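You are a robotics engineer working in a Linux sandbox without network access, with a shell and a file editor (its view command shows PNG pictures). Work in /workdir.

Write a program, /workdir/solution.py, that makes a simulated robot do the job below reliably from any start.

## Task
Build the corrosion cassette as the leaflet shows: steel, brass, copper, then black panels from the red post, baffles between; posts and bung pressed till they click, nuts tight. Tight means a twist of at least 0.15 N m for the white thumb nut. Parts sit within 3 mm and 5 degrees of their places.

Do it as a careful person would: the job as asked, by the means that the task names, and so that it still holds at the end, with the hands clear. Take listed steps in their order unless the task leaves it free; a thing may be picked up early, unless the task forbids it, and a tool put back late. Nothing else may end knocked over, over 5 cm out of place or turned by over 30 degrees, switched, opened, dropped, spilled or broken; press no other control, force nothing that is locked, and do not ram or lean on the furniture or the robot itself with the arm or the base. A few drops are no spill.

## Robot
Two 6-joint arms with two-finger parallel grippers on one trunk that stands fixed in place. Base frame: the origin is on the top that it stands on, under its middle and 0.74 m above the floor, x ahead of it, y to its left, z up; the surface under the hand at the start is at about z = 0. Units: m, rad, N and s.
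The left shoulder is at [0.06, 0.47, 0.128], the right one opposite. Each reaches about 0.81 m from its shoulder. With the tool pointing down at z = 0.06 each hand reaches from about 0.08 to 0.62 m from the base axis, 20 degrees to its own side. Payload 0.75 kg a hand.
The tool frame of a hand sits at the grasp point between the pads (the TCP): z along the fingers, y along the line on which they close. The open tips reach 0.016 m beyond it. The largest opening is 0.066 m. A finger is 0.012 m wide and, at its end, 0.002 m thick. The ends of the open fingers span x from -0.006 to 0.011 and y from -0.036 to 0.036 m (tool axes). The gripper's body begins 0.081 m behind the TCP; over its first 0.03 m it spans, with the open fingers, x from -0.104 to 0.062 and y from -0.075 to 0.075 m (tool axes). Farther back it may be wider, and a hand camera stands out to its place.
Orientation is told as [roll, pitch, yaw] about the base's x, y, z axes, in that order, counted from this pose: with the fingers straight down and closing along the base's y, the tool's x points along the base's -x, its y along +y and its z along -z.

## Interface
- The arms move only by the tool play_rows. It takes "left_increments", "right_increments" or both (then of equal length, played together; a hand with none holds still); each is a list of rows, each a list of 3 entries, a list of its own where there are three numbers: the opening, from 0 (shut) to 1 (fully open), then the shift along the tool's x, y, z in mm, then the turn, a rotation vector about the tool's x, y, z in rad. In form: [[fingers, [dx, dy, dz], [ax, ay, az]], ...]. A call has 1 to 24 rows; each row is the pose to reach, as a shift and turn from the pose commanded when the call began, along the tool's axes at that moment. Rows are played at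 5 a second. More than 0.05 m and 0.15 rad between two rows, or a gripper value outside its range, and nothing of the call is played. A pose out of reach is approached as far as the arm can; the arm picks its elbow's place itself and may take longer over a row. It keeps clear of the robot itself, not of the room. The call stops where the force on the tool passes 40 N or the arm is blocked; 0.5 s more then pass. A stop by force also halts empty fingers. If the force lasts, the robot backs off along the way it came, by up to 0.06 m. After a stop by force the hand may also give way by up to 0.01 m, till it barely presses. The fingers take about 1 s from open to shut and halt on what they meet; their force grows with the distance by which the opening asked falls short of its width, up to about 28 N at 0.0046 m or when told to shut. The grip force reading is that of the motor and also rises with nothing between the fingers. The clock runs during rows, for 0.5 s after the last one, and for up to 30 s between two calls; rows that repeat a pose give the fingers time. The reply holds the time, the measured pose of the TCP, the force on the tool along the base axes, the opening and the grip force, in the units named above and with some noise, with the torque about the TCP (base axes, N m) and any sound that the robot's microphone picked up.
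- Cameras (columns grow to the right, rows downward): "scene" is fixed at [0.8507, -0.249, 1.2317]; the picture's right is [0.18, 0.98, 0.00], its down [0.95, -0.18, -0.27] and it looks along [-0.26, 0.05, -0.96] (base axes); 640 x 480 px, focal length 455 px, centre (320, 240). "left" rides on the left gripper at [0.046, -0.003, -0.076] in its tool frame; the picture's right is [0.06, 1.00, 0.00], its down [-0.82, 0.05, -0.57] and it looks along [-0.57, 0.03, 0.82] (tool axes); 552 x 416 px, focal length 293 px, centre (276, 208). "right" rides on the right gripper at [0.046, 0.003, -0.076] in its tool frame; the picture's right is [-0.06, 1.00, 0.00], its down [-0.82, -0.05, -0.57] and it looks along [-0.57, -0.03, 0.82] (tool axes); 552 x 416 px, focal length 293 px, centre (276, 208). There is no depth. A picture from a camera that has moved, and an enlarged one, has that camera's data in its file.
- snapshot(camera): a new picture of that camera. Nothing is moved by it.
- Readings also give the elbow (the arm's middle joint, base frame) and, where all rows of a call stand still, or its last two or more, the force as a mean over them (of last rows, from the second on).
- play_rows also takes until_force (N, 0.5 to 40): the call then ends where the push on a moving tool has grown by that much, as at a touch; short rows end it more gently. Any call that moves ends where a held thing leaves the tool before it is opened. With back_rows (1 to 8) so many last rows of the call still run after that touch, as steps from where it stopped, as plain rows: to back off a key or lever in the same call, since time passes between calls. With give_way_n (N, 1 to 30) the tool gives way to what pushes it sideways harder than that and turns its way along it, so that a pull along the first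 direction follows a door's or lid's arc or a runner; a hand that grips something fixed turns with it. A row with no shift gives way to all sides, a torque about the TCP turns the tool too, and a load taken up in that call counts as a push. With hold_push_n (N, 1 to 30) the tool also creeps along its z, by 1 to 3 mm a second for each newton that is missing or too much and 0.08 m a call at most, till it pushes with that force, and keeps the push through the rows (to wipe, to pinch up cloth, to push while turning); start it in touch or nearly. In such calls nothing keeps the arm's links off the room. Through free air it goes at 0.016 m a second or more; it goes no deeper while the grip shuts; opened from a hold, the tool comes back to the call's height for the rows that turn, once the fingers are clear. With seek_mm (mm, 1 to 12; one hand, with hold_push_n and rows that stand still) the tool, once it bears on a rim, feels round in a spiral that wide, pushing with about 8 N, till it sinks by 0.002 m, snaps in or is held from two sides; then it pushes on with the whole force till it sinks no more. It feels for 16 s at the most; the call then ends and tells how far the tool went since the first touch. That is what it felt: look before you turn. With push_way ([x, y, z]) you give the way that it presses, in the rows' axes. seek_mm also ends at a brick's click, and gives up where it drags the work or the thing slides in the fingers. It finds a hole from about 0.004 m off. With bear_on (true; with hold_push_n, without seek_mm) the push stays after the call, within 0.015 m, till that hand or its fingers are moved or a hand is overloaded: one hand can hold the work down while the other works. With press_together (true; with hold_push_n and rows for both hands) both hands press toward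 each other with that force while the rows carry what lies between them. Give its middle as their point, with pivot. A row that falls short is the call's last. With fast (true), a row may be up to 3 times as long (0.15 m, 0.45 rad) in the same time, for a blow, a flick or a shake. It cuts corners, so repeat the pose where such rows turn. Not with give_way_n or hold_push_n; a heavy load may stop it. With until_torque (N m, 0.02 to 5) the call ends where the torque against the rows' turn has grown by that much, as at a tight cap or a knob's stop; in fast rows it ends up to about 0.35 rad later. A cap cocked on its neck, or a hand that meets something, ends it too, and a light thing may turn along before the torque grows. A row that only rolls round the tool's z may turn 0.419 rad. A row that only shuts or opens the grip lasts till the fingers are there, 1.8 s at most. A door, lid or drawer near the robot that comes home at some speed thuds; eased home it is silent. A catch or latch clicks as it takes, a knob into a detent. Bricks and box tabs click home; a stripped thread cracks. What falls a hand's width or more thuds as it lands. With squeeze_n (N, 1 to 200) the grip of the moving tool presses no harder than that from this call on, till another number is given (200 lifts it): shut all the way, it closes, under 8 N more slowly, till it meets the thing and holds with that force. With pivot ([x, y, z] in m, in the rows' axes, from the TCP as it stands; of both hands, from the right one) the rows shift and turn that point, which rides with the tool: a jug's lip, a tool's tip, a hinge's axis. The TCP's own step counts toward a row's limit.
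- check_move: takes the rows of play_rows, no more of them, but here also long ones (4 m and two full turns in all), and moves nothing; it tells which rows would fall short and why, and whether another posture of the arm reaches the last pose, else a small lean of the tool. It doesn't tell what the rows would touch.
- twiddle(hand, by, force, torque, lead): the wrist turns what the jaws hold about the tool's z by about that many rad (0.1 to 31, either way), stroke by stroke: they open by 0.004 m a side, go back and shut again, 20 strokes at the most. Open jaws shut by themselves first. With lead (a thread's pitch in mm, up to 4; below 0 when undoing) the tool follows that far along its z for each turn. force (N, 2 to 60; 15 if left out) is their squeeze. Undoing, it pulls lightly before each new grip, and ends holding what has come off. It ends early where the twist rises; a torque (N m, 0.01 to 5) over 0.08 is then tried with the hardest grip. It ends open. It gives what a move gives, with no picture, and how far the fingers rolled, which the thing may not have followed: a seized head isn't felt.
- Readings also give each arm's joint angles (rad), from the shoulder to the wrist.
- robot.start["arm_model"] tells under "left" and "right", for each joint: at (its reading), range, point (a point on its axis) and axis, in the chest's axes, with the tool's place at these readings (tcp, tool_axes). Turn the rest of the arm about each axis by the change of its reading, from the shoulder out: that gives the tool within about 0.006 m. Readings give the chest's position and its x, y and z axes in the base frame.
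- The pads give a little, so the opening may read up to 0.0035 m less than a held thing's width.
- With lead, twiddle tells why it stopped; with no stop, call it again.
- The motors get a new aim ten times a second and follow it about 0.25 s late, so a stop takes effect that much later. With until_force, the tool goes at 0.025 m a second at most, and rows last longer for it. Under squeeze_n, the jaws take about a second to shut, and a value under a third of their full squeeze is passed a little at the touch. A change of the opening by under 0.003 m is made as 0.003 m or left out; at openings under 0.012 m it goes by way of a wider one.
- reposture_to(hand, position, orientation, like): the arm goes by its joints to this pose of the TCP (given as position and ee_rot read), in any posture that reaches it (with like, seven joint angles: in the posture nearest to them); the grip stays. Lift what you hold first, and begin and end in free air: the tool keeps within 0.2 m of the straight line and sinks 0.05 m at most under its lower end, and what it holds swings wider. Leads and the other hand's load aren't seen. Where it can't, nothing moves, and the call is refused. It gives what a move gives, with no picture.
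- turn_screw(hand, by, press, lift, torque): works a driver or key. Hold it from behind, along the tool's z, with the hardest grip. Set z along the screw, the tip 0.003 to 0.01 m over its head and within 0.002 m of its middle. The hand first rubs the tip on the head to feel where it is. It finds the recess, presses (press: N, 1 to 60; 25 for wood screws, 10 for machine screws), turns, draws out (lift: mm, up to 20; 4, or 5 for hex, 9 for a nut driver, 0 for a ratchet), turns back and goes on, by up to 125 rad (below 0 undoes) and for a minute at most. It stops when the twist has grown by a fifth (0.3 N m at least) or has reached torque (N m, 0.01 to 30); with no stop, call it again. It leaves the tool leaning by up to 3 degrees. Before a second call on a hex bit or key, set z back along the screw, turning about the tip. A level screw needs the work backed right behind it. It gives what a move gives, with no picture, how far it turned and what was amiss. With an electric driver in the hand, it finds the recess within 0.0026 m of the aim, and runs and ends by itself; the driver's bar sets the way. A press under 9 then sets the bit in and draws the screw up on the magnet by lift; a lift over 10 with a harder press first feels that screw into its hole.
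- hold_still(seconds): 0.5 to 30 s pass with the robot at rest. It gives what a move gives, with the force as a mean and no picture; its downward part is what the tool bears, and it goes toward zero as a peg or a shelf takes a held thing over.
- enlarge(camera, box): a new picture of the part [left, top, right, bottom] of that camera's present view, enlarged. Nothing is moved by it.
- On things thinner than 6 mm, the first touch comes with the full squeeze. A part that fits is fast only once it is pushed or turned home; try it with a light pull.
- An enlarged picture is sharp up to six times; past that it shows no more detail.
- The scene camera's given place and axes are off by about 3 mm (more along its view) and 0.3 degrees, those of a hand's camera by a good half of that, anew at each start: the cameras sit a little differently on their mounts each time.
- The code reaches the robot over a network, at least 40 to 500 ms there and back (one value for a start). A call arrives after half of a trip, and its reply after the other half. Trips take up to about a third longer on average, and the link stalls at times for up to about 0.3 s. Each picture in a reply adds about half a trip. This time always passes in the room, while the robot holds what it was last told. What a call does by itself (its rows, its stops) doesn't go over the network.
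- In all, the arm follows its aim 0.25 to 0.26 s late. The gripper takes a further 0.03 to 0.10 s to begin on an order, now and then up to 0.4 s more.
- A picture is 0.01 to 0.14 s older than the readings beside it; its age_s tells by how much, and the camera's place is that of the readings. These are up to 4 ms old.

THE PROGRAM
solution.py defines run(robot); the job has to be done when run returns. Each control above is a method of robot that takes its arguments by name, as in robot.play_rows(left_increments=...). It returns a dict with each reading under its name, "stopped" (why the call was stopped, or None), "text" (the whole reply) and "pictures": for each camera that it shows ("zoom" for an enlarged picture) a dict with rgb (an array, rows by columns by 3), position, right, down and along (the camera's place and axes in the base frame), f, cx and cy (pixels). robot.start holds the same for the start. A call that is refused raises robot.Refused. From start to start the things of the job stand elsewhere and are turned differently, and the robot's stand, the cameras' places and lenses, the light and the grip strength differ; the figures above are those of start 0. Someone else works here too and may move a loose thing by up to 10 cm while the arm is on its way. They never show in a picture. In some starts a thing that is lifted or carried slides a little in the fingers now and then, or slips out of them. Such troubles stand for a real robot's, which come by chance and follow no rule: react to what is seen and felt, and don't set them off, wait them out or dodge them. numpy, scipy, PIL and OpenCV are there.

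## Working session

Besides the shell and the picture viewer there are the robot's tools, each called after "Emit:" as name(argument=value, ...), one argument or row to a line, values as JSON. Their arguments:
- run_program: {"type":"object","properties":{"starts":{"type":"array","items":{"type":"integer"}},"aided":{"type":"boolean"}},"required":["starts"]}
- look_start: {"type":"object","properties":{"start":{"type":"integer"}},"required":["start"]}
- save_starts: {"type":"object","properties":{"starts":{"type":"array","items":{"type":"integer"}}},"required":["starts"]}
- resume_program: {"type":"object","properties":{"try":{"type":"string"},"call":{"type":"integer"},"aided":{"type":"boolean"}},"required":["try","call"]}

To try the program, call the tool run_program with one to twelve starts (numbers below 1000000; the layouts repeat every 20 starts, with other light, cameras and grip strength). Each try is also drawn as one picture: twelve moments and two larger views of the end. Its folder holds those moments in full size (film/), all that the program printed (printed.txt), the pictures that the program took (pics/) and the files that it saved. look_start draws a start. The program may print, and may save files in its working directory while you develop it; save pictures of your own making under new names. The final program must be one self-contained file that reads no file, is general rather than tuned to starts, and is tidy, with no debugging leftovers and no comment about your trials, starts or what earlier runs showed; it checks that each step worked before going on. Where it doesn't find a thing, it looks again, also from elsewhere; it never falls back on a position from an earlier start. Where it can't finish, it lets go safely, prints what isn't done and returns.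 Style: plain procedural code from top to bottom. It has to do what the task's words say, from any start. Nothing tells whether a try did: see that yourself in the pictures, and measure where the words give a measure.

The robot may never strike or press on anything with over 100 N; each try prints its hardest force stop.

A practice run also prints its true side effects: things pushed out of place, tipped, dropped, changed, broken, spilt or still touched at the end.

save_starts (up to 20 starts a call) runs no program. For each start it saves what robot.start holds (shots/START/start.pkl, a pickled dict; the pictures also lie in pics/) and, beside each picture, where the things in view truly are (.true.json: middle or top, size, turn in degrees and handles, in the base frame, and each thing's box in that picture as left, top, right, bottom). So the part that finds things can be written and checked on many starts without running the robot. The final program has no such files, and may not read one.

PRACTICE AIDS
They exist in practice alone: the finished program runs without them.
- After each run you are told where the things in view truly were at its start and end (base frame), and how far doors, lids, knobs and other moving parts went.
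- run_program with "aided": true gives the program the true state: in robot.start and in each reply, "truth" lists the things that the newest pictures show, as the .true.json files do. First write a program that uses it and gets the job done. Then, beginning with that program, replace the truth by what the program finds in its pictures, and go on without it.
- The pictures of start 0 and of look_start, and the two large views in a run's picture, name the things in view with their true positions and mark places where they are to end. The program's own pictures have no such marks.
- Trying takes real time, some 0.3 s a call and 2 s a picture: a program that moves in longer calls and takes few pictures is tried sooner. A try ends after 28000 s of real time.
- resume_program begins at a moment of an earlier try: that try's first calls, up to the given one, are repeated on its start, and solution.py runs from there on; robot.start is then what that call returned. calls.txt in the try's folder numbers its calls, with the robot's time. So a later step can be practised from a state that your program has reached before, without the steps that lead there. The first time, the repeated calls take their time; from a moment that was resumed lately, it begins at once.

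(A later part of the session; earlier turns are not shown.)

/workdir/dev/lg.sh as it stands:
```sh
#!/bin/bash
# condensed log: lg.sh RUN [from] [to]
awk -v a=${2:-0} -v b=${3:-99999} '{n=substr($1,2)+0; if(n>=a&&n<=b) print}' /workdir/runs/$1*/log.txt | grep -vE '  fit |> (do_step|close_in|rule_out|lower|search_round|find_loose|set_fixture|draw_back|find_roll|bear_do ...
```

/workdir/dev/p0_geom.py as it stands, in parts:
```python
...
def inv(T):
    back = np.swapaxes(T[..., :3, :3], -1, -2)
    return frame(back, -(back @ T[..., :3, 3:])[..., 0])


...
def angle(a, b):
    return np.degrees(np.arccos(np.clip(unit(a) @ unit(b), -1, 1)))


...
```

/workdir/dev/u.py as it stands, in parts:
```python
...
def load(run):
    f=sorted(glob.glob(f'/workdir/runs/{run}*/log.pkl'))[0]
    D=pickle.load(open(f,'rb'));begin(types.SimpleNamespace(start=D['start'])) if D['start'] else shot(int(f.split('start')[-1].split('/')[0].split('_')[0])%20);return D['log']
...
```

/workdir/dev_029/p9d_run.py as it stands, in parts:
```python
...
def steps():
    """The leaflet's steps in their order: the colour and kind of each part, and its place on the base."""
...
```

```bash
cd /workdir/dev; cat > t50.py <<'E'
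import sys
exec(open('u.py').read())
for run,a,b in [('029_start160',89,112),('029_start167',66,92),('029_start161',74,94),('029_start164',85,105)]:
    L=load(run);goal=steps()[0][2];print(run)
    for e in L[a:b]:
        W=e['where'];T=inv(W['base']@goal)@W['bung'];r=e['r']
        if e['name']=='play_rows':
            h='left' if 'left_increments' in e['args'] else 'right'
            print(e['n'],h,len(e['args'][h+'_increments']),'z',round(r[h+'_position'][2]*1e3,1),'F',r[h+'_wrist_force'],r.get('heard'),(r['stopped'] or '')[:30],[k for k in r if k not in L[a]['r']])
        else: print('   ',e['n'],e['name'],np.round(T[:3,3]*1e3,1),round(angle(T[:3,2],Z),1),r.get('heard'))
L=load('029_start160');print(L[107]['r']['text']);print(L[106]['r']['text'])
E
python3 t50.py; grep -n "clicks\|heard" p*.py
```

```text
029_start160
89 right 2 z 47.2 F [0.4, 0.7, 4.1] None  []
90 right 2 z 46.8 F [-5.9, -7.6, 2.5] None  []
91 right 2 z 47.2 F [-7.7, -10.4, 1.9] None  []
92 right 5 z 43.3 F [-4.8, -1.9, 6.9] None  []
    93 enlarge [0.2 0.4 7.6] 0.2 None
    94 enlarge [0.6 0.1 7.7] 0.7 None
95 right 5 z 41.5 F [-3.1, -5.2, 10.6] None  ['left_mean force', 'right_mean force']
    96 enlarge [0.1 0.1 5.5] 0.6 None
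97 right 5 z 40.3 F [5.0, 3.3, 16.0] None  ['left_mean force', 'right_mean force']
    98 enlarge [0.3 0.2 4.5] 1.0 None
99 right 5 z 37.4 F [5.3, 2.0, 17.1] None  ['left_mean force', 'right_mean force']
    100 enlarge [0.5 0.1 2.2] 1.5 None
101 right 5 z 35.8 F [5.7, 3.4, 22.2] None  ['left_mean force', 'right_mean force']
    102 enlarge [0.8 0.4 0.4] 1.7 None
103 right 5 z 35.6 F [9.9, 9.8, 28.2] None  ['left_mean force', 'right_mean force']
    104 enlarge [1.  0.4 0.6] 1.5 None
105 right 5 z 35.4 F [6.4, 2.2, 30.4] None  ['left_mean force', 'right_mean force']
    106 enlarge [1.  0.7 0.5] 1.4 None
107 right 5 z 35.8 F [-4.3, -3.8, 0.9] None stopped in row 5 (right hand): ['left_mean force', 'right_mean force', 'stops so far', 'stopped in row 5 (right hand)']
108 right 4 z 36.0 F [-1.8, -1.4, -3.8] None  ['stops so far']
    109 enlarge [0.5 0.1 1.3] 1.1 None
    110 enlarge [0.6 0.4 0.7] 1.4 None
111 right 3 z 37.3 F [-1.3, -1.8, -4.3] None  ['left_mean force', 'right_mean force', 'stops so far']
029_start167
    66 enlarge [ 0.8 -0.5 13.9] 0.3 None
67 left 2 z 50.6 F [-5.8, 8.3, 2.9] None  ['time_s', 'left_position', 'left_ee_rot', 'left_wrist_force', 'left_wrist_torque', 'left_width', 'left_grasp_force', 'left_joint angles', 'left_elbow', 'right_position', 'right_ee_rot', 'right_wrist_force', 'right_wrist_torque', 'right_width', 'right_grasp_force', 'right_joint angles', 'right_elbow', "left joints allow a turn about the tool's z of", 'chest position', 'chest axes']
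68 left 2 z 50.5 F [4.9, -5.4, -7.3] None  ['time_s', 'left_position', 'left_ee_rot', 'left_wrist_force', 'left_wrist_torque', 'left_width', 'left_grasp_force', 'left_joint angles', 'left_elbow', 'right_position', 'right_ee_rot', 'right_wrist_force', 'right_wrist_torque', 'right_width', 'right_grasp_force', 'right_joint angles', 'right_elbow', "left joints allow a turn about the tool's z of", 'chest position', 'chest axes']
69 left 2 z 51.2 F [5.4, -9.0, -4.2] None  ['time_s', 'left_position', 'left_ee_rot', 'left_wrist_force', 'left_wrist_torque', 'left_width', 'left_grasp_force', 'left_joint angles', 'left_elbow', 'right_position', 'right_ee_rot', 'right_wrist_force', 'right_wrist_torque', 'right_width', 'right_grasp_force', 'right_joint angles', 'right_elbow', "left joints allow a turn about the tool's z of", 'chest position', 'chest axes']
70 left 2 z 54.3 F [12.7, -19.7, -4.3] None  ['time_s', 'left_position', 'left_ee_rot', 'left_wrist_force', 'left_wrist_torque', 'left_width', 'left_grasp_force', 'left_joint angles', 'left_elbow', 'right_position', 'right_ee_rot', 'right_wrist_force', 'right_wrist_torque', 'right_width', 'right_grasp_force', 'right_joint angles', 'right_elbow', "left joints allow a turn about the tool's z of", 'chest position', 'chest axes']
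71 left 2 z 53.9 F [6.5, -11.4, -1.6] None  ['time_s', 'left_position', 'left_ee_rot', 'left_wrist_force', 'left_wrist_torque', 'left_width', 'left_grasp_force', 'left_joint angles', 'left_elbow', 'right_position', 'right_ee_rot', 'right_wrist_force', 'right_wrist_torque', 'right_width', 'right_grasp_force', 'right_joint angles', 'right_elbow', "left joints allow a turn about the tool's z of", 'chest position', 'chest axes']
72 left 5 z 48.4 F [-2.4, 3.0, 7.7] None  ['time_s', 'left_position', 'left_ee_rot', 'left_wrist_force', 'left_wrist_torque', 'left_width', 'left_grasp_force', 'left_joint angles', 'left_elbow', 'right_position', 'right_ee_rot', 'right_wrist_force', 'right_wrist_torque', 'right_width', 'right_grasp_force', 'right_joint angles', 'right_elbow', "left joints allow a turn about the tool's z of", 'chest position', 'chest axes']
    73 enlarge [-0.5 -0.4  7.1] 0.3 None
    74 enlarge [-0.  0.  7.] 1.1 None
75 left 5 z 46.6 F [0.6, -1.8, 11.5] None  ['time_s', 'left_position', 'left_ee_rot', 'left_wrist_force', 'left_mean force', 'left_wrist_torque', 'left_width', 'left_grasp_force', 'left_joint angles', 'left_elbow', 'right_position', 'right_ee_rot', 'right_wrist_force', 'right_mean force', 'right_wrist_torque', 'right_width', 'right_grasp_force', 'right_joint angles', 'right_elbow', "left joints allow a turn about the tool's z of", 'chest position', 'chest axes']
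    76 enlarge [0.1 0.1 5.3] 1.3 None
77 left 5 z 45.1 F [0.7, 2.2, 16.5] None  ['time_s', 'left_position', 'left_ee_rot', 'left_wrist_force', 'left_mean force', 'left_wrist_torque', 'left_width', 'left_grasp_force', 'left_joint angles', 'left_elbow', 'right_position', 'right_ee_rot', 'right_wrist_force', 'right_mean force', 'right_wrist_torque', 'right_width', 'right_grasp_force', 'right_joint angles', 'right_elbow', "left joints allow a turn about the tool's z of", 'chest position', 'chest axes']
    78 enlarge [-0.2  0.3  3.8] 1.1 None
79 left 5 z 42.1 F [5.7, -7.8, 19.3] None  ['time_s', 'left_position', 'left_ee_rot', 'left_wrist_force', 'left_mean force', 'left_wrist_torque', 'left_width', 'left_grasp_force', 'left_joint angles', 'left_elbow', 'right_position', 'right_ee_rot', 'right_wrist_force', 'right_mean force', 'right_wrist_torque', 'right_width', 'right_grasp_force', 'right_joint angles', 'right_elbow', "left joints allow a turn about the tool's z of", 'chest position', 'chest axes']
    80 enlarge [0.6 0.3 0.9] 1.4 None
81 left 5 z 40.4 F [3.6, -6.8, 25.7] None  ['time_s', 'left_position', 'left_ee_rot', 'left_wrist_force', 'left_mean force', 'left_wrist_torque', 'left_width', 'left_grasp_force', 'left_joint angles', 'left_elbow', 'right_position', 'right_ee_rot', 'right_wrist_force', 'right_mean force', 'right_wrist_torque', 'right_width', 'right_grasp_force', 'right_joint angles', 'right_elbow', "left joints allow a turn about the tool's z of", 'chest position', 'chest axes']
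    82 enlarge [ 0.1  0.4 -1.1] 2.2 None
83 left 5 z 39.8 F [0.1, 0.3, 28.1] None  ['time_s', 'left_position', 'left_ee_rot', 'left_wrist_force', 'left_mean force', 'left_wrist_torque', 'left_width', 'left_grasp_force', 'left_joint angles', 'left_elbow', 'right_position', 'right_ee_rot', 'right_wrist_force', 'right_mean force', 'right_wrist_torque', 'right_width', 'right_grasp_force', 'right_joint angles', 'right_elbow', "left joints allow a turn about the tool's z of", 'chest position', 'chest axes']
    84 enlarge [ 0.2  0.6 -1.4] 2.4 None
85 left 5 z 37.0 F [-1.9, 6.0, 32.4] None  ['time_s', 'left_position', 'left_ee_rot', 'left_wrist_force', 'left_mean force', 'left_wrist_torque', 'left_width', 'left_grasp_force', 'left_joint angles', 'left_elbow', 'right_position', 'right_ee_rot', 'right_wrist_force', 'right_mean force', 'right_wrist_torque', 'right_width', 'right_grasp_force', 'right_joint angles', 'right_elbow', "left joints allow a turn about the tool's z of", 'chest position', 'chest axes']
    86 enlarge [ 0.8  1.7 -3.8] 2.4 None
87 left 5 z 36.1 F [-5.8, 8.5, -1.8] None stopped in row 4 (left hand):  ['time_s', 'left_position', 'left_ee_rot', 'left_wrist_force', 'left_mean force', 'left_wrist_torque', 'left_width', 'left_grasp_force', 'left_joint angles', 'left_elbow', 'right_position', 'right_ee_rot', 'right_wrist_force', 'right_mean force', 'right_wrist_torque', 'right_width', 'right_grasp_force', 'right_joint angles', 'right_elbow', "left joints allow a turn about the tool's z of", 'chest position', 'chest axes', 'stops so far', 'stopped in row 4 (left hand)']
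88 left 5 z 36.1 F [6.1, -9.2, -6.5] None  ['time_s', 'left_position', 'left_ee_rot', 'left_wrist_force', 'left_wrist_torque', 'left_width', 'left_grasp_force', 'left_joint angles', 'left_elbow', 'right_position', 'right_ee_rot', 'right_wrist_force', 'right_wrist_torque', 'right_width', 'right_grasp_force', 'right_joint angles', 'right_elbow', "left joints allow a turn about the tool's z of", 'chest position', 'chest axes', 'stops so far']
    89 enlarge [ 1.6  1.5 -2.5] 1.8 None
    90 enlarge [ 1.6  1.5 -1.5] 1.5 None
91 left 3 z 37.9 F [3.5, -5.7, -4.1] None  ['time_s', 'left_position', 'left_ee_rot', 'left_wrist_force', 'left_mean force', 'left_wrist_torque', 'left_width', 'left_grasp_force', 'left_joint angles', 'left_elbow', 'right_position', 'right_ee_rot', 'right_wrist_force', 'right_mean force', 'right_wrist_torque', 'right_width', 'right_grasp_force', 'right_joint angles', 'right_elbow', "left joints allow a turn about the tool's z of", 'chest position', 'chest axes', 'stops so far']
029_start161
74 left 5 z 134.9 F [-7.2, 10.7, 2.5] None  []
    75 enlarge [ 0.7  0.7 28.2] 0.2 None
    76 snapshot [ 0.   0.7 27.5] 0.3 None
77 right 3 z 56.8 F [0.8, -0.9, 3.5] None  ["right joints allow a turn about the tool's z of"]
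    78 enlarge [ 0.4  0.4 13.7] 0.2 None
    79 snapshot [ 0.4  0.2 13.9] 0.2 None
80 right 2 z 55.5 F [-2.5, -0.9, 2.0] None  ["right joints allow a turn about the tool's z of"]
81 right 5 z 50.1 F [1.7, 0.1, 7.0] None  ["right joints allow a turn about the tool's z of"]
    82 enlarge [ 0.  -0.2  7.1] 0.5 None
    83 enlarge [0.2 0.1 7.3] 0.9 None
84 right 5 z 47.7 F [6.6, 3.6, 11.9] None  ['left_mean force', 'right_mean force', "right joints allow a turn about the tool's z of"]
    85 enlarge [-0.1  0.3  4.8] 1.3 None
86 right 5 z 46.9 F [-2.9, -0.4, 19.6] None  ['left_mean force', 'right_mean force', "right joints allow a turn about the tool's z of"]
    87 enlarge [0.3 0.3 4.4] 0.7 None
88 right 5 z 42.9 F [11.1, 4.8, 21.7] snap  ['left_mean force', 'right_mean force', "right joints allow a turn about the tool's z of", 'heard']
89 right 3 z 42.9 F [17.0, 3.9, -8.4] None  ["right joints allow a turn about the tool's z of"]
    90 enlarge [0.3 0.6 0.4] 0.4 None
    91 enlarge [0.6 0.7 0.7] 0.2 None
    92 enlarge [ 0.1 -0.   0. ] 0.7 None
93 right 3 z 44.1 F [15.8, 2.7, -5.8] None  ['left_mean force', 'right_mean force', "right joints allow a turn about the tool's z of"]
029_start164
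    85 enlarge [ 0.8  0.2 14. ] 0.1 None
    86 enlarge [ 0.8  0.3 13.9] 0.2 None
87 right 2 z 46.7 F [0.5, -0.2, -4.1] None  ['time_s', 'left_position', 'left_ee_rot', 'left_wrist_force', 'left_wrist_torque', 'left_width', 'left_grasp_force', 'left_joint angles', 'left_elbow', 'right_position', 'right_ee_rot', 'right_wrist_force', 'right_wrist_torque', 'right_width', 'right_grasp_force', 'right_joint angles', 'right_elbow', "right joints allow a turn about the tool's z of", 'chest position', 'chest axes']
88 right 2 z 47.6 F [9.2, 11.6, -3.9] None  ['time_s', 'left_position', 'left_ee_rot', 'left_wrist_force', 'left_wrist_torque', 'left_width', 'left_grasp_force', 'left_joint angles', 'left_elbow', 'right_position', 'right_ee_rot', 'right_wrist_force', 'right_wrist_torque', 'right_width', 'right_grasp_force', 'right_joint angles', 'right_elbow', "right joints allow a turn about the tool's z of", 'chest position', 'chest axes']
89 right 2 z 47.4 F [11.0, 12.2, -2.5] None  ['time_s', 'left_position', 'left_ee_rot', 'left_wrist_force', 'left_wrist_torque', 'left_width', 'left_grasp_force', 'left_joint angles', 'left_elbow', 'right_position', 'right_ee_rot', 'right_wrist_force', 'right_wrist_torque', 'right_width', 'right_grasp_force', 'right_joint angles', 'right_elbow', "right joints allow a turn about the tool's z of", 'chest position', 'chest axes']
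90 right 2 z 43.0 F [-0.3, -0.1, -1.1] None  ['time_s', 'left_position', 'left_ee_rot', 'left_wrist_force', 'left_wrist_torque', 'left_width', 'left_grasp_force', 'left_joint angles', 'left_elbow', 'right_position', 'right_ee_rot', 'right_wrist_force', 'right_wrist_torque', 'right_width', 'right_grasp_force', 'right_joint angles', 'right_elbow', "right joints allow a turn about the tool's z of", 'chest position', 'chest axes']
91 right 2 z 46.1 F [-5.2, -6.7, -1.6] None  ['time_s', 'left_position', 'left_ee_rot', 'left_wrist_force', 'left_wrist_torque', 'left_width', 'left_grasp_force', 'left_joint angles', 'left_elbow', 'right_position', 'right_ee_rot', 'right_wrist_force', 'right_wrist_torque', 'right_width', 'right_grasp_force', 'right_joint angles', 'right_elbow', "right joints allow a turn about the tool's z of", 'chest position', 'chest axes']
92 right 2 z 45.6 F [0.8, 0.9, 3.4] None  ['time_s', 'left_position', 'left_ee_rot', 'left_wrist_force', 'left_wrist_torque', 'left_width', 'left_grasp_force', 'left_joint angles', 'left_elbow', 'right_position', 'right_ee_rot', 'right_wrist_force', 'right_wrist_torque', 'right_width', 'right_grasp_force', 'right_joint angles', 'right_elbow', "right joints allow a turn about the tool's z of", 'chest position', 'chest axes']
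93 right 5 z 39.9 F [-3.1, -2.0, 6.6] None  ['time_s', 'left_position', 'left_ee_rot', 'left_wrist_force', 'left_wrist_torque', 'left_width', 'left_grasp_force', 'left_joint angles', 'left_elbow', 'right_position', 'right_ee_rot', 'right_wrist_force', 'right_wrist_torque', 'right_width', 'right_grasp_force', 'right_joint angles', 'right_elbow', "right joints allow a turn about the tool's z of", 'chest position', 'chest axes']
    94 enlarge [0.  0.2 6.8] 0.1 None
    95 enlarge [ 0.1 -0.   7.3] 0.8 None
96 right 5 z 38.0 F [-2.5, -4.0, 10.5] None  ['time_s', 'left_position', 'left_ee_rot', 'left_wrist_force', 'left_mean force', 'left_wrist_torque', 'left_width', 'left_grasp_force', 'left_joint angles', 'left_elbow', 'right_position', 'right_ee_rot', 'right_wrist_force', 'right_mean force', 'right_wrist_torque', 'right_width', 'right_grasp_force', 'right_joint angles', 'right_elbow', "right joints allow a turn about the tool's z of", 'chest position', 'chest axes']
    97 enlarge [ 0.  -0.   5.3] 0.3 None
98 right 5 z 37.0 F [3.1, 3.6, 15.5] None  ['time_s', 'left_position', 'left_ee_rot', 'left_wrist_force', 'left_mean force', 'left_wrist_torque', 'left_width', 'left_grasp_force', 'left_joint angles', 'left_elbow', 'right_position', 'right_ee_rot', 'right_wrist_force', 'right_mean force', 'right_wrist_torque', 'right_width', 'right_grasp_force', 'right_joint angles', 'right_elbow', "right joints allow a turn about the tool's z of", 'chest position', 'chest axes']
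    99 enlarge [0.1 0.1 4.4] 0.9 None
100 right 5 z 32.9 F [8.9, 9.9, 19.1] snap  ['time_s', 'left_position', 'left_ee_rot', 'left_wrist_force', 'left_mean force', 'left_wrist_torque', 'left_width', 'left_grasp_force', 'left_joint angles', 'left_elbow', 'right_position', 'right_ee_rot', 'right_wrist_force', 'right_mean force', 'right_wrist_torque', 'right_width', 'right_grasp_force', 'right_joint angles', 'right_elbow', "right joints allow a turn about the tool's z of", 'chest position', 'chest axes', 'heard']
101 right 3 z 33.1 F [-5.2, -8.3, -5.6] None  ['time_s', 'left_position', 'left_ee_rot', 'left_wrist_force', 'left_wrist_torque', 'left_width', 'left_grasp_force', 'left_joint angles', 'left_elbow', 'right_position', 'right_ee_rot', 'right_wrist_force', 'right_wrist_torque', 'right_width', 'right_grasp_force', 'right_joint angles', 'right_elbow', "right joints allow a turn about the tool's z of", 'chest position', 'chest axes']
    102 enlarge [-0.2  0.   0.2] 1.1 None
    103 enlarge [-0.3  0.3  0.1] 1.2 None
104 right 3 z 36.6 F [-1.1, -1.9, -3.7] None  ['time_s', 'left_position', 'left_ee_rot', 'left_wrist_force', 'left_mean force', 'left_wrist_torque', 'left_width', 'left_grasp_force', 'left_joint angles', 'left_elbow', 'right_position', 'right_ee_rot', 'right_wrist_force', 'right_mean force', 'right_wrist_torque', 'right_width', 'right_grasp_force', 'right_joint angles', 'right_elbow', "right joints allow a turn about the tool's z of", 'chest position', 'chest axes']
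time_s: 242.4
left_position: [0.5432, -0.0007, 0.1099]
left_ee_rot: [0.798, 0.037, -2.604]
left_wrist_force: [-10.4, 7.9, -2.2]
left_mean force: [-2.95, 2.33, 0.72]
left_wrist_torque: [-0.27, -0.28, 0.15]
left_width: 0.0659
left_grasp_force: 0.0
left_joint angles: [0.712, 0.723, 0.0, 1.065, 0.361, 0.607, -2.126]
left_elbow: [0.244, 0.3109, 0.314]
right_position: [0.5162, -0.0881, 0.0358]
right_ee_rot: [-0.029, 0.787, 3.065]
right_wrist_force: [-4.3, -3.8, 0.9]
right_mean force: [8.56, 5.83, 34.59]
right_wrist_torque: [0.05, -0.04, 0.13]
right_width: 0.0166
right_grasp_force: 32.8
right_joint angles: [0.888, 0.688, 0.0, 1.389, -0.944, 0.773, -1.583]
right_elbow: [0.2091, -0.2869, 0.322]
right joints allow a turn about the tool's z of: [4.538, -1.396]
chest position: [-0.0001, 0.0002, 0.1279]
chest axes: [[1.0, 0.0, 0.0], [0.0, 1.0, 0.0], [0.0, 0.0, 1.0]]
stops so far: 1, the hardest at 40 N
stopped in row 5 (right hand): the force on the tool passed its limit at 40 N (the readings are from after the stop); the commanded pose is now the measured one
2.81 times; it has an f, cx and cy of its own
p4_state.py:176:    LINK["clicks"] += any(sound in str(reply.get("heard")) for sound in ("snap", "click"))
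p4_state.py:187:    LINK.update({"robot": robot, "first pictures": start["pictures"], "clicks": 0})
p5z_kinds.py:22:def kind_of(form, symmetry, rolls, depth, crown, grips, drop=0, steady=0, clicks=False, flips=()):
p5z_kinds.py:37:                depth=depth * MM, crown=shift(*crown), drop=drop * MM, steady=steady, clicks=clicks,
p5z_kinds.py:48:                 + grips_at([(0, 0, 3.5)], [Z, -Z], 25, [0], X, 2.5, 3), steady=2, clicks=True),
p5z_kinds.py:62:        clicks=True),
p9b_handle.py:244:    """Push a part straight down, harder and harder, till it clicks. If it leans, its top is drawn upright."""
p9b_handle.py:245:    aim, start, clicks = where(hand), where(hand)[:3, 3], LINK["clicks"]
p9b_handle.py:248:        if NODES[name]["kind"]["clicks"] and (held or force == forces[0]):
p9b_handle.py:253:        if stopped or LINK["clicks"] > clicks or np.linalg.norm(where(hand)[:3, 3] - start) > 12 * MM:
p9b_handle.py:267:    hand, kind, clicks = node["parent"], node["kind"], LINK["clicks"]
p9b_handle.py:268:    entered = max(kind["drop"] + 2 * MM, kind["depth"] - (2.5 if kind["clicks"] or kind is KINDS["nut"] else 4) * MM)
p9b_handle.py:285:    if kind["clicks"]:
p9b_handle.py:286:        if LINK["clicks"] == clicks and (np.linalg.norm(off[:2]) < 2 * MM or off[2] < kind["depth"] - 2 * MM):
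p9b_handle.py:295:    node["clicked"] = LINK["clicks"] > clicks
p9b_handle.py:324:    fall = offset_of(name, goal)[0][2] * (node["clicked"] or not kind["clicks"])
p9b_handle.py:357:    clicks, high = LINK["clicks"], 0 if kind["clicks"] else offset_of(name, NODES[name]["place"])[0][2]
p9b_handle.py:360:    NODES[name]["clicked"] |= LINK["clicks"] > clicks
p9b_handle.py:374:        if kind["clicks"] and node["clicked"]:
p9b_handle.py:377:        elif np.linalg.norm(off[:2]) > 4 * MM or turned > 8 + 8 * kind["clicks"] or off[2] > kind["depth"] - 2.5 * MM:
p9b_handle.py:379:        elif low and (last or not kind["clicks"]):
p9b_handle.py:382:            push_home(name, (4, 8) if not kind["clicks"] else range(12, 25 if node["clicked"] else 37, 4))
```

```bash
cd /workdir/dev; cat > t51.py <<'E'
import sys,re,os
exec(open('u.py').read())
for f in sorted(glob.glob('/workdir/runs/02[2-9]*/log.txt')):
    run=f.split('/')[3];txt=open(f).read().split('\n')
    if not os.path.exists(f[:-3]+'pkl'): continue
    L=None
    for i,l in enumerate(txt):
        m=re.match(r'\[(\d+)\] > bear_down (\w+) (bung|post \d) range\((\d+)',l)
        if not m: continue
        if L is None: L=pickle.load(open(f[:-3]+'pkl','rb'))['log']
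        a=int(m[1]);h=m[2];b=int([re.match(r'\[(\d+)\]',x)[1] for x in txt[i:] if '< bear_down' in x][0])
        z=[e['r'][h+'_position'][2]*1e3 for e in L[:a] if e['name']=='play_rows'][-1];out=[]
        for e in L[a:b-1]:
            if e['name']!='play_rows': continue
            r=e['r'];out.append(f"{z-r[h+'_position'][2]*1e3:.1f}/{r.get(h+'_mean force',r[h+'_wrist_force'])[2]:.0f}{'*' if r.get('heard') else ''}");z=r[h+'_position'][2]*1e3
        print(run,m[3],h[0],'from',m[4],' '.join(out))
E
python3 t51.py
```

```text
024_start140 bung r from 8 1.6/12 0.9/16 4.1/19*
024_start140 bung r from 12 1.0/16 0.4/20 0.2/24 0.1/29
024_start143 bung r from 8 1.3/11 1.2/16 3.8/16*
024_start148 bung r from 8 1.3/10 1.6/15 4.3/17*
024_start159 bung r from 8 1.9/11 1.4/15 3.9/17*
026_start11 bung r from 8 1.9/11 2.2/16 2.8/17*
028_start0 bung r from 8 1.5/11 1.2/15 0.7/19 3.9/21*
029_start160 bung r from 8 1.8/10 1.2/16 2.9/19 1.6/22 0.2/28 0.2/29 -0.4/35
029_start160 bung r from 12 0.5/15 0.2/21 0.1/22 0.1/28 0.1/35 0.0/38 -1.2/39
029_start160 bung r from 12 0.3/16 0.1/20 0.1/28 0.1/35 0.1/39 0.0/39 -1.1/-0
029_start160 bung r from 12 0.6/17 0.1/21 0.2/25 0.0/29 0.2/36 -1.2/0
029_start161 bung r from 8 2.4/12 0.8/18 4.0/21*
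029_start164 bung r from 8 1.9/11 1.0/16 4.1/18*
029_start167 bung l from 8 1.8/11 1.5/16 3.0/19 1.7/25 0.6/28 2.8/31 0.9/36
029_start167 bung r from 12 0.4/18 0.1/23 -0.1/28 -0.1/33 0.0/34 -0.1/37 -0.1/41
029_start167 bung r from 12 0.1/19 0.1/21 0.0/28 0.0/30 0.0/35 -0.4/40
029_start167 bung r from 12 0.2/18 0.0/21 0.4/29 0.0/32 -0.1/36 0.0/39 -0.4/-1
```

```bash
cd /workdir/dev; sed -i 's/(bung|post \\d)/(bung|\\w+ post|post \\w+)/; s/02\[2-9\]/02[1-9]/' t51.py; python3 t51.py | grep post; grep -h -A1 -B3 "SOUND" ../runs/029_start16[01]/log.txt | cut -c1-150 | tail -32; grep -c "SOUND.*snap" ../runs/02[3-9]*/log.txt; grep -c "STEP 1[45]" ../runs/02[3-9]*/log.txt
```

```text
024_start143 red post r from 8 0.2/15 0.1/19 1.1/23*
024_start143 green post l from 8 9.1/5 1.4/18*
024_start148 red post r from 8 1.2/12*
024_start148 green post l from 8 0.3/11 0.2/18 0.1/18 0.9/22*
026_start11 red post r from 8 0.2/14 0.1/15 0.9/25*
026_start11 green post l from 8 0.3/11 0.1/20 0.0/22 1.2/22*
026_start8 red post r from 8 0.3/11 0.3/17 1.2/19*
026_start8 green post l from 8 9.4/6 0.6/18 1.1/20*
027_start17 green post l from 8 0.5/12 0.2/13 0.1/20 0.1/22 16.8/19*
027_start17 green post l from 12 0.2/15 1.1/25 0.9/24 2.4/33
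027_start17 green post l from 12 0.1/19 0.1/20 0.3/26 4.6/28
027_start17 green post l from 12 0.1/18 4.4/19 0.2/34 0.0/36
028_start0 red post r from 8 1.3/12*
028_start0 green post l from 8 0.2/14 0.2/15 1.2/22*
028_start17 red post l from 8 10.3/7 1.4/17*
028_start17 green post l from 8 0.9/16 0.1/20 0.6/23 14.9/17*
029_start160 red post r from 8 9.2/3 0.7/17 1.3/21*
029_start160 green post l from 8 0.3/12 0.1/17 0.2/23 0.9/27*
029_start161 red post r from 8 0.2/11 1.2/15*
029_start161 green post l from 8 10.0/7 1.4/16*
029_start164 red post r from 8 9.3/9 0.8/18 1.0/22*
029_start164 green post l from 8 0.1/13 0.2/20 1.1/20*
029_start167 red post r from 8 9.5/7 1.1/20*
029_start167 green post l from 8 0.1/13 0.1/17 0.1/22 1.0/26*
[842]   fit left red post True 1.0 44 [-0.8, 3.1, -0.0] [2.7, 1.0, 0.4]
[844]   fit left base True 0.95 268 [0.2, 0.1, -0.1] [0.0, -0.1, -0.0]
[844]   fit left red post True 1.0 42 [0.8, -0.9, -0.0] [-0.9, -0.7, -0.3]
[845] SOUND ['heard: snap']
[846] < bear_down None 1
--
[885]   fit right green post True 0.89 132 [-0.7, 0.5, -0.1] [0.2, 0.4, 0.1]
[887]   fit right base True 0.97 214 [-0.2, 0.2, 0.1] [0.0, 0.1, 0.0]
[887]   fit right green post True 0.91 127 [-0.5, 0.3, -0.4] [0.1, -0.1, -0.0]
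[888] SOUND ['heard: snap']
[889] < bear_down None 2
--
[86]   fit left bung True 0.98 114 [0.0, -0.1, 0.5] [0.3, -0.1, 0.1]
[88]   fit left base True 0.96 221 [-0.2, -0.1, 0.0] [0.1, 0.1, -0.1]
[88]   fit left bung True 0.99 124 [0.2, -0.5, 0.1] [-0.1, -0.0, 0.0]
[89] SOUND ['heard: snap']
[90] < bear_down None 1
--
[631] > bear_down right red post range(8, 33, 4)
[633]   fit left base True 0.98 350 [0.3, 0.3, 0.2] [0.2, 0.0, -0.1]
[633]   fit left red post True 0.85 196 [1.8, -1.2, 0.3] [-0.9, -1.5, -0.6]
[634] SOUND ['heard: snap']
[635] < bear_down None 2
--
[664] > bear_down left green post range(8, 33, 4)
[666]   fit right base True 0.95 320 [0.1, 0.1, 0.2] [0.1, 0.2, -0.0]
[666]   fit right green post True 0.76 201 [2.7, -1.2, 0.5] [-0.6, -2.5, -0.3]
[667] SOUND ['heard: snap']
[668] < bear_down None 3
../runs/023_start121/log.txt:3
../runs/023_start125/log.txt:3
../runs/023_start131/log.txt:3
../runs/023_start139/log.txt:3
../runs/024_start140/log.txt:1
../runs/024_start143/log.txt:3
../runs/024_start148/log.txt:3
../runs/024_start159/log.txt:1
../runs/025_start140/log.txt:0
../runs/025_start146/log.txt:0
../runs/025_start152/log.txt:0
../runs/025_start157/log.txt:0
../runs/026_start11/log.txt:3
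../runs/026_start3/log.txt:0
../runs/026_start6/log.txt:0
../runs/026_start8/log.txt:2
../runs/027_start13/log.txt:0
../runs/027_start17/log.txt:1
../runs/027_start2/log.txt:0
../runs/027_start6/log.txt:0
../runs/028_start0/log.txt:3
../runs/028_start13/log.txt:0
../runs/028_start17/log.txt:2
../runs/028_start6/log.txt:0
../runs/029_start160/log.txt:2
../runs/029_start161/log.txt:3
../runs/029_start164/log.txt:3
../runs/029_start167/log.txt:2
../runs/023_start121/log.txt:2
../runs/023_start125/log.txt:2
../runs/023_start131/log.txt:2
../runs/023_start139/log.txt:2
../runs/024_start140/log.txt:0
../runs/024_start143/log.txt:2
../runs/024_start148/log.txt:2
../runs/024_start159/log.txt:0
../runs/025_start140/log.txt:0
../runs/025_start146/log.txt:0
../runs/025_start152/log.txt:0
../runs/025_start157/log.txt:0
../runs/026_start11/log.txt:4
../runs/026_start3/log.txt:0
../runs/026_start6/log.txt:0
../runs/026_start8/log.txt:3
../runs/027_start13/log.txt:0
../runs/027_start17/log.txt:6
../runs/027_start2/log.txt:0
../runs/027_start6/log.txt:0
../runs/028_start0/log.txt:3
../runs/028_start13/log.txt:0
../runs/028_start17/log.txt:4
../runs/028_start6/log.txt:0
../runs/029_start160/log.txt:2
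../runs/029_start161/log.txt:2
../runs/029_start164/log.txt:2
../runs/029_start167/log.txt:2
```

```bash
cd /workdir/dev; for r in 160 161 164 167; do echo == $r; grep -n "STEP\|< lower False\|> push_home\|STRAY\|> set_down\|< close_in False\|find_\|fit .* False" ../runs/029_start$r/log.txt | cut -d: -f2- | cut -c1-110 | awk '/STEP/{s=$0;next}{if(s){print substr(s,1,30);s=""};print "    "$0}'; done
```

```text
== 160
    [9] > find_loose rail 1 
    [10] < find_loose True [579.0, 219.0, 5.0] [-0.0, -0.0, 1.0]
    [10] > find_loose rail 2 
    [11] < find_loose True [512.0, 277.0, 6.0] [-0.0, 0.01, 1.0]
    [11] > find_loose nut 1 
    [12] < find_loose True [518.0, 376.0, 6.0] [0.04, -0.03, 1.0]
    [12] > find_loose nut 2 
    [13] < find_loose True [671.0, 270.0, 6.0] [0.03, -0.03, 1.0]
    [13] > find_loose bung 
    [14] < find_loose True [700.0, 339.0, 9.0] [0.24, -0.97, -0.02]
    [19]   fit left rail 2 False 0.7 350 [-0.1, 0.3, -0.6] [0.1, -0.1, -0.1]
    [26]   fit left rail 1 False 0.68 350 [-1.1, -0.1, -0.9] [-0.1, 0.2, 0.0]
    [29]   fit left board False 0.63 26 [-0.1, 0.1, 0.4] [0.0, -0.0, 0.0]
[47] STEP 0 orange bung t 122.
    [56] > set_down bung 
    [115] > push_home bung range(12, 37, 4)
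    [135] > push_home bung range(12, 37, 4)
    [157] > push_home bung range(12, 37, 4)
[409] STEP 7 brass panel t 774
    [432] > find_again panel 11 
    [432] > find_fallen panel 11 
    [439] < find_fallen True True [613.0, -237.0, 6.0] [-0.0, -0.0, 1.0] [0.0, 1.0, 0.0]
    [439] < find_again None True
[502] STEP 9 copper panel t 96
    [548]   STRAY from 0.81
    [549]   STRAY from 0.7
    [553]   STRAY from 0.27
    [553] < close_in False tilt 61 bend 0.87 w 65.6 [-0.4, -13.4, 47.4]
[585] STEP 10 copper panel t 1
    [616]   STRAY from 0.73
    [617]   STRAY from 0.72
    [630] < lower False [1.7, 2.9, 19.8] 0.3 tilt 45 bend 1.07
[702] STEP 12 black panel t 13
    [715]   STRAY from 0.85
    [734]   STRAY from 0.52
[798] STEP 14 red post t 1526.
    [804]   STRAY from 0.75
[931] STEP 17 white nut t 1768
    [942] > set_down nut 1 
[1124] STEP 18 white nut t 218
    [1162]   STRAY from 0.76
[1316] STEP 19 purple tag t 25
    [1343]   STRAY from 0.76
== 161
    [9] > find_loose rail 1 
    [10] < find_loose True [486.0, 413.0, 0.0] [-0.0, -0.0, 1.0]
    [10] > find_loose rail 2 
    [11] < find_loose True [519.0, 175.0, 5.0] [-0.0, 0.01, 1.0]
    [11] > find_loose nut 1 
    [12] < find_loose True [525.0, 273.0, 6.0] [0.06, 0.01, 1.0]
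    [12] > find_loose nut 2 
    [13] < find_loose True [531.0, 361.0, -1.0] [0.03, -0.03, 1.0]
    [13] > find_loose bung 
    [14] < find_loose True [331.0, 330.0, 9.0] [-0.01, -1.0, -0.01]
    [32]   fit right rack False 0.63 111 [0.1, -0.2, 0.2] [-0.0, 0.0, 0.2]
    [32]   fit right rail 1 False 0.55 86 [0.3, 0.0, 0.3] [0.1, -0.0, 0.0]
    [32]   fit right rail 2 False 0.58 188 [0.5, 0.1, 0.3] [0.4, 0.2, -0.1]
    [34]   fit right rail 2 False 0.64 110 [-0.5, 0.1, 0.4] [0.4, 0.1, 0.0]
    [38]   fit right rail 1 False 0.66 196 [-0.2, -0.1, 0.4] [0.1, -0.0, -0.0]
    [38]   fit right rail 2 False 0.67 215 [-0.8, 0.1, -0.6] [0.4, -0.3, 0.1]
[43] STEP 0 orange bung t 101.
    [46]   STRAY from 0.7
    [53] > set_down bung 
    [92]   STRAY from 0.57
    [97]   fit right base False 0.68 350 [-0.3, -0.8, -0.6] [-0.3, 0.2, 0.4]
[138] STEP 2 blue rail t 281.7
    [162]   STRAY from 0.76
[402] STEP 10 copper panel t 7
    [405]   STRAY from 0.81
    [417]   STRAY from 0.77
    [452]   STRAY from 0.69
[453] STEP 11 white panel t 81
    [468]   STRAY from 0.77
    [494]   fit right base False 0.7 350 [-0.1, -0.0, -0.0] [-0.1, 0.0, -0.0]
[495] STEP 12 black panel t 90
    [504]   STRAY from 0.78
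    [538]   fit right base False 0.69 350 [-0.0, -0.1, -0.0] [-0.0, 0.1, -0.3]
[641] STEP 15 green post t 118
    [674]   STRAY from 0.55
[675] STEP 16 grey keeper t 12
    [690]   STRAY from 0.74
[721] STEP 17 white nut t 1318
    [729] > set_down nut 1 
    [738]   STRAY from 0.83
    [772]   STRAY from 0.79
[905] STEP 18 white nut t 1715
    [924]   STRAY from 0.67
    [932] < lower False [-1.2, 0.9, 13.1] 0.3 tilt 62 bend 1.04
    [962]   fit left base False 0.65 34 [1.6, -3.5, 3.7] [-0.5, -0.1, -0.0]
    [968]   fit left base False 0.64 38 [1.7, -3.5, 3.6] [-0.5, -0.1, -0.0]
    [974]   fit left base False 0.66 40 [1.9, -3.5, 3.6] [-0.5, -0.1, -0.0]
    [988]   fit left base False 0.65 36 [1.5, -3.4, 3.5] [-0.5, -0.1, -0.0]
    [996]   fit left base False 0.58 47 [1.8, -3.4, 3.6] [-0.5, -0.1, 0.0]
    [1002]   fit left base False 0.64 40 [1.2, -3.3, 3.5] [-0.5, -0.1, 0.0]
    [1008]   STRAY from 0.19
    [1015]   fit left base False 0.65 40 [1.1, -2.6, 3.3] [-0.4, -0.0, 0.1]
    [1030]   fit left base False 0.65 41 [1.3, -2.3, 3.1] [-0.4, -0.0, 0.1]
    [1036]   fit left base False 0.65 38 [1.3, -2.9, 3.4] [-0.4, -0.1, 0.0]
    [1045]   fit left base False 0.52 59 [1.4, -2.8, 3.2] [-0.4, -0.1, 0.1]
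    [1051]   fit left base False 0.55 65 [1.3, -2.9, 3.2] [-0.4, -0.0, 0.1]
    [1060]   fit left base False 0.65 40 [2.2, -2.2, 3.2] [-0.4, -0.1, 0.2]
    [1067]   fit left base False 0.55 61 [1.7, -2.4, 3.2] [-0.4, -0.0, 0.2]
    [1076]   fit left base False 0.68 100 [1.7, -1.9, 2.9] [-0.6, -0.1, 0.1]
    [1081]   fit left base False 0.62 103 [2.1, -2.3, 2.9] [-1.0, -0.2, 0.0]
    [1087]   fit left base False 0.64 98 [2.1, -1.5, 2.8] [-0.4, -0.1, 0.1]
    [1094]   fit left base False 0.42 80 [1.4, -2.4, 3.2] [-0.4, -0.0, 0.2]
    [1099]   fit left base False 0.67 106 [1.9, -1.8, 2.9] [-0.7, -0.1, 0.1]
    [1106]   fit left base False 0.3 107 [2.0, -1.9, 3.1] [-0.5, -0.1, 0.0]
    [1114]   STRAY from 0.33
[1174] STEP 19 purple tag t 22
    [1197]   fit right base False 0.68 320 [-0.4, -0.3, 0.2] [0.2, 0.0, -0.0]
== 164
    [9] > find_loose rail 1 
    [10] < find_loose True [523.0, 232.0, 5.0] [-0.01, 0.02, 1.0]
    [10] > find_loose rail 2 
    [11] < find_loose True [523.0, 274.0, 6.0] [-0.01, 0.01, 1.0]
    [11] > find_loose nut 1 
    [12] < find_loose True [655.0, 155.0, 0.0] [0.03, 0.02, 1.0]
    [12] > find_loose nut 2 
    [13] < find_loose True [529.0, 373.0, 7.0] [0.02, -0.03, 1.0]
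    [13] > find_loose bung 
    [14] < find_loose True [670.0, 261.0, 15.0] [0.84, 0.54, 0.01]
    [20]   fit left rail 1 False 0.67 350 [0.9, -0.1, 0.9] [-0.0, 0.2, 0.0]
    [36]   fit right rail 2 False 0.62 172 [-0.1, 0.0, -0.5] [0.1, -0.2, 0.0]
    [38]   fit right base False 0.56 37 [2.2, -0.1, 1.7] [-0.2, -0.2, 0.2]
    [40]   fit right rail 2 False 0.56 156 [-0.0, -0.0, -0.4] [0.2, -0.1, 0.0]
    [42]   fit right keeper False 0.7 110 [0.3, 0.0, -0.7] [0.0, -0.1, -0.0]
[45] STEP 0 orange bung t 120.
    [56] > set_down bung 
    [104]   STRAY from 0.81
[366] STEP 8 white panel t 769
    [370]   STRAY from 0.74
    [375]   STRAY from 0.79
[432] STEP 10 copper panel t 8
    [465] < lower False [1.1, -2.1, 22.9] 0.6 tilt 30 bend 0.51
[477] STEP 11 white panel t 97
    [481]   STRAY from 0.79
[618] STEP 13 black panel t 12
    [686]   fit right panel 10 False 0.47 37 [0.6, -0.2, -2.0] [-0.4, -0.4, -0.1]
[744] STEP 15 green post t 153
    [786]   STRAY from 0.31
[823] STEP 17 white nut t 1695
    [833] > set_down nut 2 
    [877]   STRAY from 0.52
    [891]   STRAY from 0.85
[1226] STEP 19 purple tag t 26
    [1229]   STRAY from 0.81
== 167
    [9] > find_loose rail 1 
    [10] < find_loose True [464.0, 230.0, 5.0] [0.0, 0.0, 1.0]
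    [10] > find_loose rail 2 
    [11] < find_loose True [463.0, 272.0, 6.0] [0.0, 0.01, 1.0]
    [11] > find_loose nut 1 
    [12] < find_loose True [467.0, 371.0, 6.0] [0.02, -0.04, 1.0]
    [12] > find_loose nut 2 
    [13] < find_loose True [502.0, 475.0, 0.0] [0.02, -0.04, 1.0]
    [13] > find_loose bung 
    [14] < find_loose True [621.0, 199.0, 11.0] [0.04, 0.95, 0.3]
[46] STEP 0 orange bung t 121.
    [49]   STRAY from 0.67
    [95] > push_home bung range(12, 37, 4)
    [116] > push_home bung range(12, 37, 4)
    [134] > push_home bung range(12, 37, 4)
[755] STEP 17 white nut t 1520
    [759]   fit left board False 0.66 350 [0.5, -0.8, 0.2] [-0.3, 0.1, -0.3]
[886] STEP 18 white nut t 1861
    [1050]   STRAY from 0.32
[1067] STEP 19 purple tag t 22
    [1104]   fit right base False 0.68 88 [-1.4, 0.0, -0.1] [-0.0, -0.0, -0.1]
    [1108]   STRAY from 0.71
```

```bash
cd /workdir/dev; W=170 ./lg.sh 029_start160 525 585; echo; awk '/^\[101[0-9]\]/,/STEP 19/' ../runs/029_start167/log.txt | cut -c1-170; cat p9c_nuts.py
```

```text
[526] < close_in True tilt 31 bend 1.33 w 2.2 [0.5, 1.7, -0.5]
[529] > insert panel 7 
[544] < lower True [-0.6, -0.3, -0.4] 1.0 tilt 65 bend 1.20
[548]   STRAY from 0.81
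[549]   STRAY from 0.7
[549] < insert None [0.6, 7.4, -4.2] 10.9
[549] > take left panel 7  0.05 
[553]   STRAY from 0.27
[553] < close_in False tilt 61 bend 0.87 w 65.6 [-0.4, -13.4, 47.4]
[553] > take left panel 7  0.05 
[563] < close_in True tilt 60 bend 1.00 w 49.0 [-0.5, 1, 0]
[565] > insert panel 7 
[581] < lower True [0.3, 1, 4.2] 0.7 tilt 60 bend 1.03
[585] < insert None [0.5, 1.1, -1.2] 0.6
[585] STEP 10 copper panel t 1110.7 real 1247
[585] > take right panel 8  0.0 

[1012]   sweep 720 540 0.03 1.7
[1016]   fit left base True 0.98 302 [0.2, 0.1, 0.1] [0.0, 0.0, 0.1]
[1016]   fit left keeper True 1.0 65 [-0.0, -0.1, -0.3] [0.0, 0.0, -0.0]
[1016]   fit left nut 2 True 0.87 227 [0.1, 0.1, -0.1] [0.0, -0.1, 0.0]
[1019] STOP stopped in row 13 (left hand): the held thing left the tool; the commanded pose is now the measured one
[1019]   sweep 720 540 0.13 1.1
[1022]   fit left base True 0.86 121 [0.7, 3.8, -0.6] [0.5, -0.2, 1.5]
[1022]   fit left keeper True 1.0 42 [-0.0, 0.6, -0.3] [-0.1, 0.0, 0.1]
[1022]   fit left nut 2 True 0.93 246 [0.1, 0.3, 0.6] [0.2, 0.3, 0.0]
[1022] > twist_taken left nut 2   24
[1027]   sweep 720 716 0.06 1.2
[1028]   sweep 716 712 0.04 1.2
[1029]   sweep 712 708 0.01 1.2
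[1030]   sweep 708 704 0.03 1.2
[1031]   sweep 704 700 0.02 1.2
[1036]   sweep 720 716 -0.11 1.2
[1037]   sweep 716 712 -0.03 1.2
[1038] STOP stopped in row 3 (left hand): the held thing left the tool; the commanded pose is now the measured one
[1038]   sweep 712 708 -0.01 1.2
[1039]   sweep 708 704 -0.03 1.2
[1040]   sweep 704 700 -0.02 1.2
[1041] < twist_taken -0.04
[1046]   sweep 720 540 -0.01 1.2
[1050]   STRAY from 0.32
[1050]   fit left base True 0.93 237 [-15.6, 0.1, 4.0] [0.1, 1.5, -0.1]
[1050]   fit left keeper True 0.9 48 [0.1, 0.1, -0.5] [-0.0, 0.1, -0.0]
[1050]   fit left nut 2 True 0.66 252 [-0.3, 0.2, -3.1] [-0.1, -0.3, -0.0]
[1050] > twist_taken left nut 2   
[1055]   sweep 720 716 0.03 -1.7
[1056]   sweep 716 712 0.05 -1.7
[1057]   sweep 712 708 0.04 -1.7
[1058]   sweep 708 704 0.04 -1.7
[1059]   sweep 704 700 0.04 -1.7
[1062]   sweep 720 716 0.09 -1.7
[1063]   sweep 716 712 0.12 -1.7
[1064]   sweep 712 708 0.27 -1.7
[1065]   sweep 708 704 0.36 -1.7
[1066] < twist_taken 0.32
[1067] > do_step purple tag 
[1067] STEP 19 purple tag t 2267.4 real 3331


# ---------------------------------------------------------------- running the nuts down

PITCH, THREAD, TIGHT = 1.25 * MM, 7 * MM, 0.22


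def best_stroke(stud):
    """The hand, the grip and the first and last heading of the best long clockwise stroke round a stud."""
    kind, headings, options = KINDS["nut"], np.arange(720, -1, -10), []
    for hand in HANDS:
        for grip, cost in zip(kind["grips"][kind["grips"][:, 2, 2] < -0.45], kind["costs"][kind["grips"][:, 2, 2] < -0.45]):
            tools = stud @ frame(about(Z, np.radians(headings))) @ grip
            costs = tool_costs(hand, tools, 0.04)
            smooth = np.abs(np.diff(joints_to(hand, tools), axis=0)).max(1) < 0.45
            options += [(costs[a:b + 1].max() + 2 * cost + 30 / (b - a), hand, grip, headings[a], headings[b])
                        for a in range(36) for b in range(a + 3, a + 19) if smooth[a:b].all()]
    cost, *stroke = min(options, key=lambda option: option[0])
    if not np.isfinite(cost):
        raise Trouble("no hand can turn the nut")
    return stroke


def round_nut(name, grip, heading, sink=0.0):
    return frame(where("base")[:3, :3] @ turn(Z, heading), where(name)[:3, 3] - sink * Z) @ grip


def sweep(hand, name, grip, first, last, sink=0.0, **options):
    """Carry a hand round the axis of a nut, from one heading to another."""
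    count = int(abs(last - first) / 7.5) + 1
    shares = np.minimum(np.arange(1, count + 3) / count, 1)
    tools = np.array([round_nut(name, grip, first + s * (last - first), s * sink) for s in shares])
    return play(hand, joints_to(hand, tools), **options)


def twist_taken(hand, name, grip, heading, squeeze):
    """The twist that a nut takes in a few small turns, less what the same turns read with open fingers."""
    readings = []
    for opening in (0.04, 0):
        settle(hand, round_nut(name, grip, heading), tries=3)
        set_fingers(hand, opening, squeeze)
        readings.append([])
        for done in range(0, 20, 4):
            sweep(hand, name, grip, heading - done, heading - done - 4, free=False)
            readings[-1].append(LINK["reply"][hand + "_wrist_torque"][2])
            if not opening and readings[1][-1] - np.median(readings[0]) > TIGHT + 0.06:
                break
    set_fingers(hand, 0.04)
    return max(readings[1]) - np.median(readings[0])


def screw_down(name, seat):
    """Turn a nut down its stud, stroke by stroke, till it takes the twist that is asked for.

    If it binds while it still stands high, it is cocked, and a stroke back frees it."""
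    set_node(name, moved(seat, offset_of(name, seat)[0][2] * Z), doubt([0.3, 0.3, 1.5], 0.5), "base")
    map_room([name])
    hand, grip, first, last = best_stroke(where("base") @ moved(seat, 2 * MM * Z))
    map_room()
    rest(OTHER[hand])
    ARM[hand]["opening"] = 0.04
    travel(hand, joints_to(hand, round_nut(name, grip, first) @ STANDOFF))
    resisted, tests, turned = False, 0, 0
    while turned < 2.2 * THREAD / PITCH * 360 and tests < 10:
        after_contact("base")
        loosen(name, doubt([0.05, 0.05, 0.4], 0.1))
        if look(hand, ["base", "keeper", name], apply(where(name), patch((-45, 45), (-45, 45), (0, 21))))[-1] is False:
            raise Trouble(f"the {name} is not on its stud")
        height = offset_of(name, seat)[0][2]
        start, end = (last, first) if resisted and height > 4 * MM else (first, last)
        if start == first and (resisted or height < -1 * MM):
            if twist_taken(hand, name, grip, first, min(24 + 2 * tests, 30)) > TIGHT:
                return back_off(hand)
            tests += resisted
        if start == last:
            sweep(hand, name, grip, first, last)
        settle(hand, round_nut(name, grip, start), 0.9 * MM, 4)
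        set_fingers(hand, 0, 24)
        sink = PITCH * (start - end) / 360 + 0.5 * MM * (height > 5 * MM)
        stopped = sweep(hand, name, grip, start, end, sink, free=False, until_torque=TIGHT * (1 if start == first else 2))
        resisted = bool(stopped) and start == first
        set_fingers(hand, 0.04)
        reached = first + 20 - (20 - heading((inv(round_nut(name, np.eye(4), first)) @ where(hand) @ inv(grip))[:3, 0])) % 360
        NODES[name]["T"] = moved(NODES[name]["T"], -min(max(height, 0), PITCH * (start - reached) / 360) * Z)
        turned += max(start - reached, 30)
        sweep(hand, name, grip, reached, first)
    back_off(hand)
    raise Trouble(f"the {name} does not come tight")
```

```bash
cd /workdir/dev; cat rp.py | head -60; grep -n "stroke" ../runs/029*/log.txt | cut -c1-120
```

```text
# offline replay of the searches of a run
exec(open('/workdir/dev/u.py').read())
import time
def logged_survey(L,k):
    global take_picture
    it=iter(range(k,k+30));keep=take_picture
    take_picture=lambda c,corners=None:dict(view_of(pic(L[next(it)]),where('scene lens')),camera='scene',creep=np.eye(4))
    try: return survey()
    except (AttributeError,TypeError): raise
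    finally: take_picture=keep
def survey_at(L,k):
    "the survey that begins at the first scene snapshot from call k on"
    k=[e['n'] for e in L[k:] if e['name']=='snapshot' and e['args']['camera']=='scene' and L[e['n']+1]['name']=='enlarge' and L[e['n']+2]['name']=='enlarge'][0]
    whole=dict(view_of(pic(L[k]),where('scene lens')),camera='scene',creep=np.eye(4));zoom=3.2
    rgb=cv2.resize(whole['rgb'],None,fx=zoom,fy=zoom,interpolation=cv2.INTER_CUBIC);centre=(whole['centre']+.5)*zoom-.5;k+=1
    while L[k]['name']=='enlarge' and L[k]['args']['camera']=='scene' and not L[k-1]['fits']:
        part=view_of(pic(L[k]),whole['T']);scale=zoom*whole['f']/part['f'];warp=np.c_[scale*np.eye(2),centre-scale*part['centre']]
        x0,y0,x1,y1=np.r_[warp[:,2],warp[:,2]+scale*np.array(part['rgb'].shape[1::-1])].clip(0).astype(int)
        ev=(part['rgb']*(rgb[y0:y1,x0:x1].mean((0,1))/part['rgb'].mean((0,1)))).clip(0,255).astype(np.uint8)
        cv2.warpAffine(ev,warp,rgb.shape[1::-1],rgb,cv2.INTER_LINEAR,cv2.BORDER_TRANSPARENT);k+=1
    v=dict(whole,rgb=rgb,f=zoom*whole['f'],centre=centre);return v,k
def go_to(run,state,L,k):
    at_call(run,state,L,k)
    for n in NODES:
        if 'known' in NODES[n]: NODES[n]['known']=n in L[k]['known']
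    NODES['scene lens']['T']=L[k]['where']['scene lens'];map_room()
def hand_view(run,state,L,k):
    "the hand picture of call k, with the belief as it was after its fits"
    go_to(run,state,L,k+1);h=L[k]['args']['camera']
    for n in HANDS: ARM[n].update(L[k]['arm'][n])
    f=[f for f in L[k]['fits'] if f['name'] in FIXTURES and f['share']>.7]
    T=where(max(f,key=lambda f:f['count'])['name'])@inv(max(f,key=lambda f:f['count'])['rel']) if f else L[k]['where'][h+' lens']
    NODES[h]['T']=inv(tool_at(h,joints(h)))@T@inv(NODES[h+' lens']['T'])
    v=dict(view_of(pic(L[k]),T),camera=h,creep=np.eye(4));balance(v);return v
def marks_im(v,c):
    m=mask_of(v,c);return (np.dstack([m]*3)*255).astype(np.uint8)
def clutter(run,L):
    st=sorted(glob.glob(f'/workdir/runs/{run}*/b*_*.pkl'),key=lambda f:int(f.split('_')[-1][:-4]))[0].split('/')[-1][:-4]
    at_call(run,st);v,k=survey_at(L,0);balance(v);note_clutter(v);return v
../runs/029_start160/log.txt:1020:[979] stroke right 0 720 540
../runs/029_start160/log.txt:1132:[1162] stroke left 30 660 540
../runs/029_start161/log.txt:881:[776] stroke right 0 720 540
../runs/029_start161/log.txt:1010:[945] stroke left 45 650 580
../runs/029_start164/log.txt:937:[878] stroke right 30 690 600
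../runs/029_start164/log.txt:1103:[1102] stroke left 0 720 540
../runs/029_start167/log.txt:865:[781] stroke right 15 390 240
../runs/029_start167/log.txt:987:[916] stroke left 0 720 540
```

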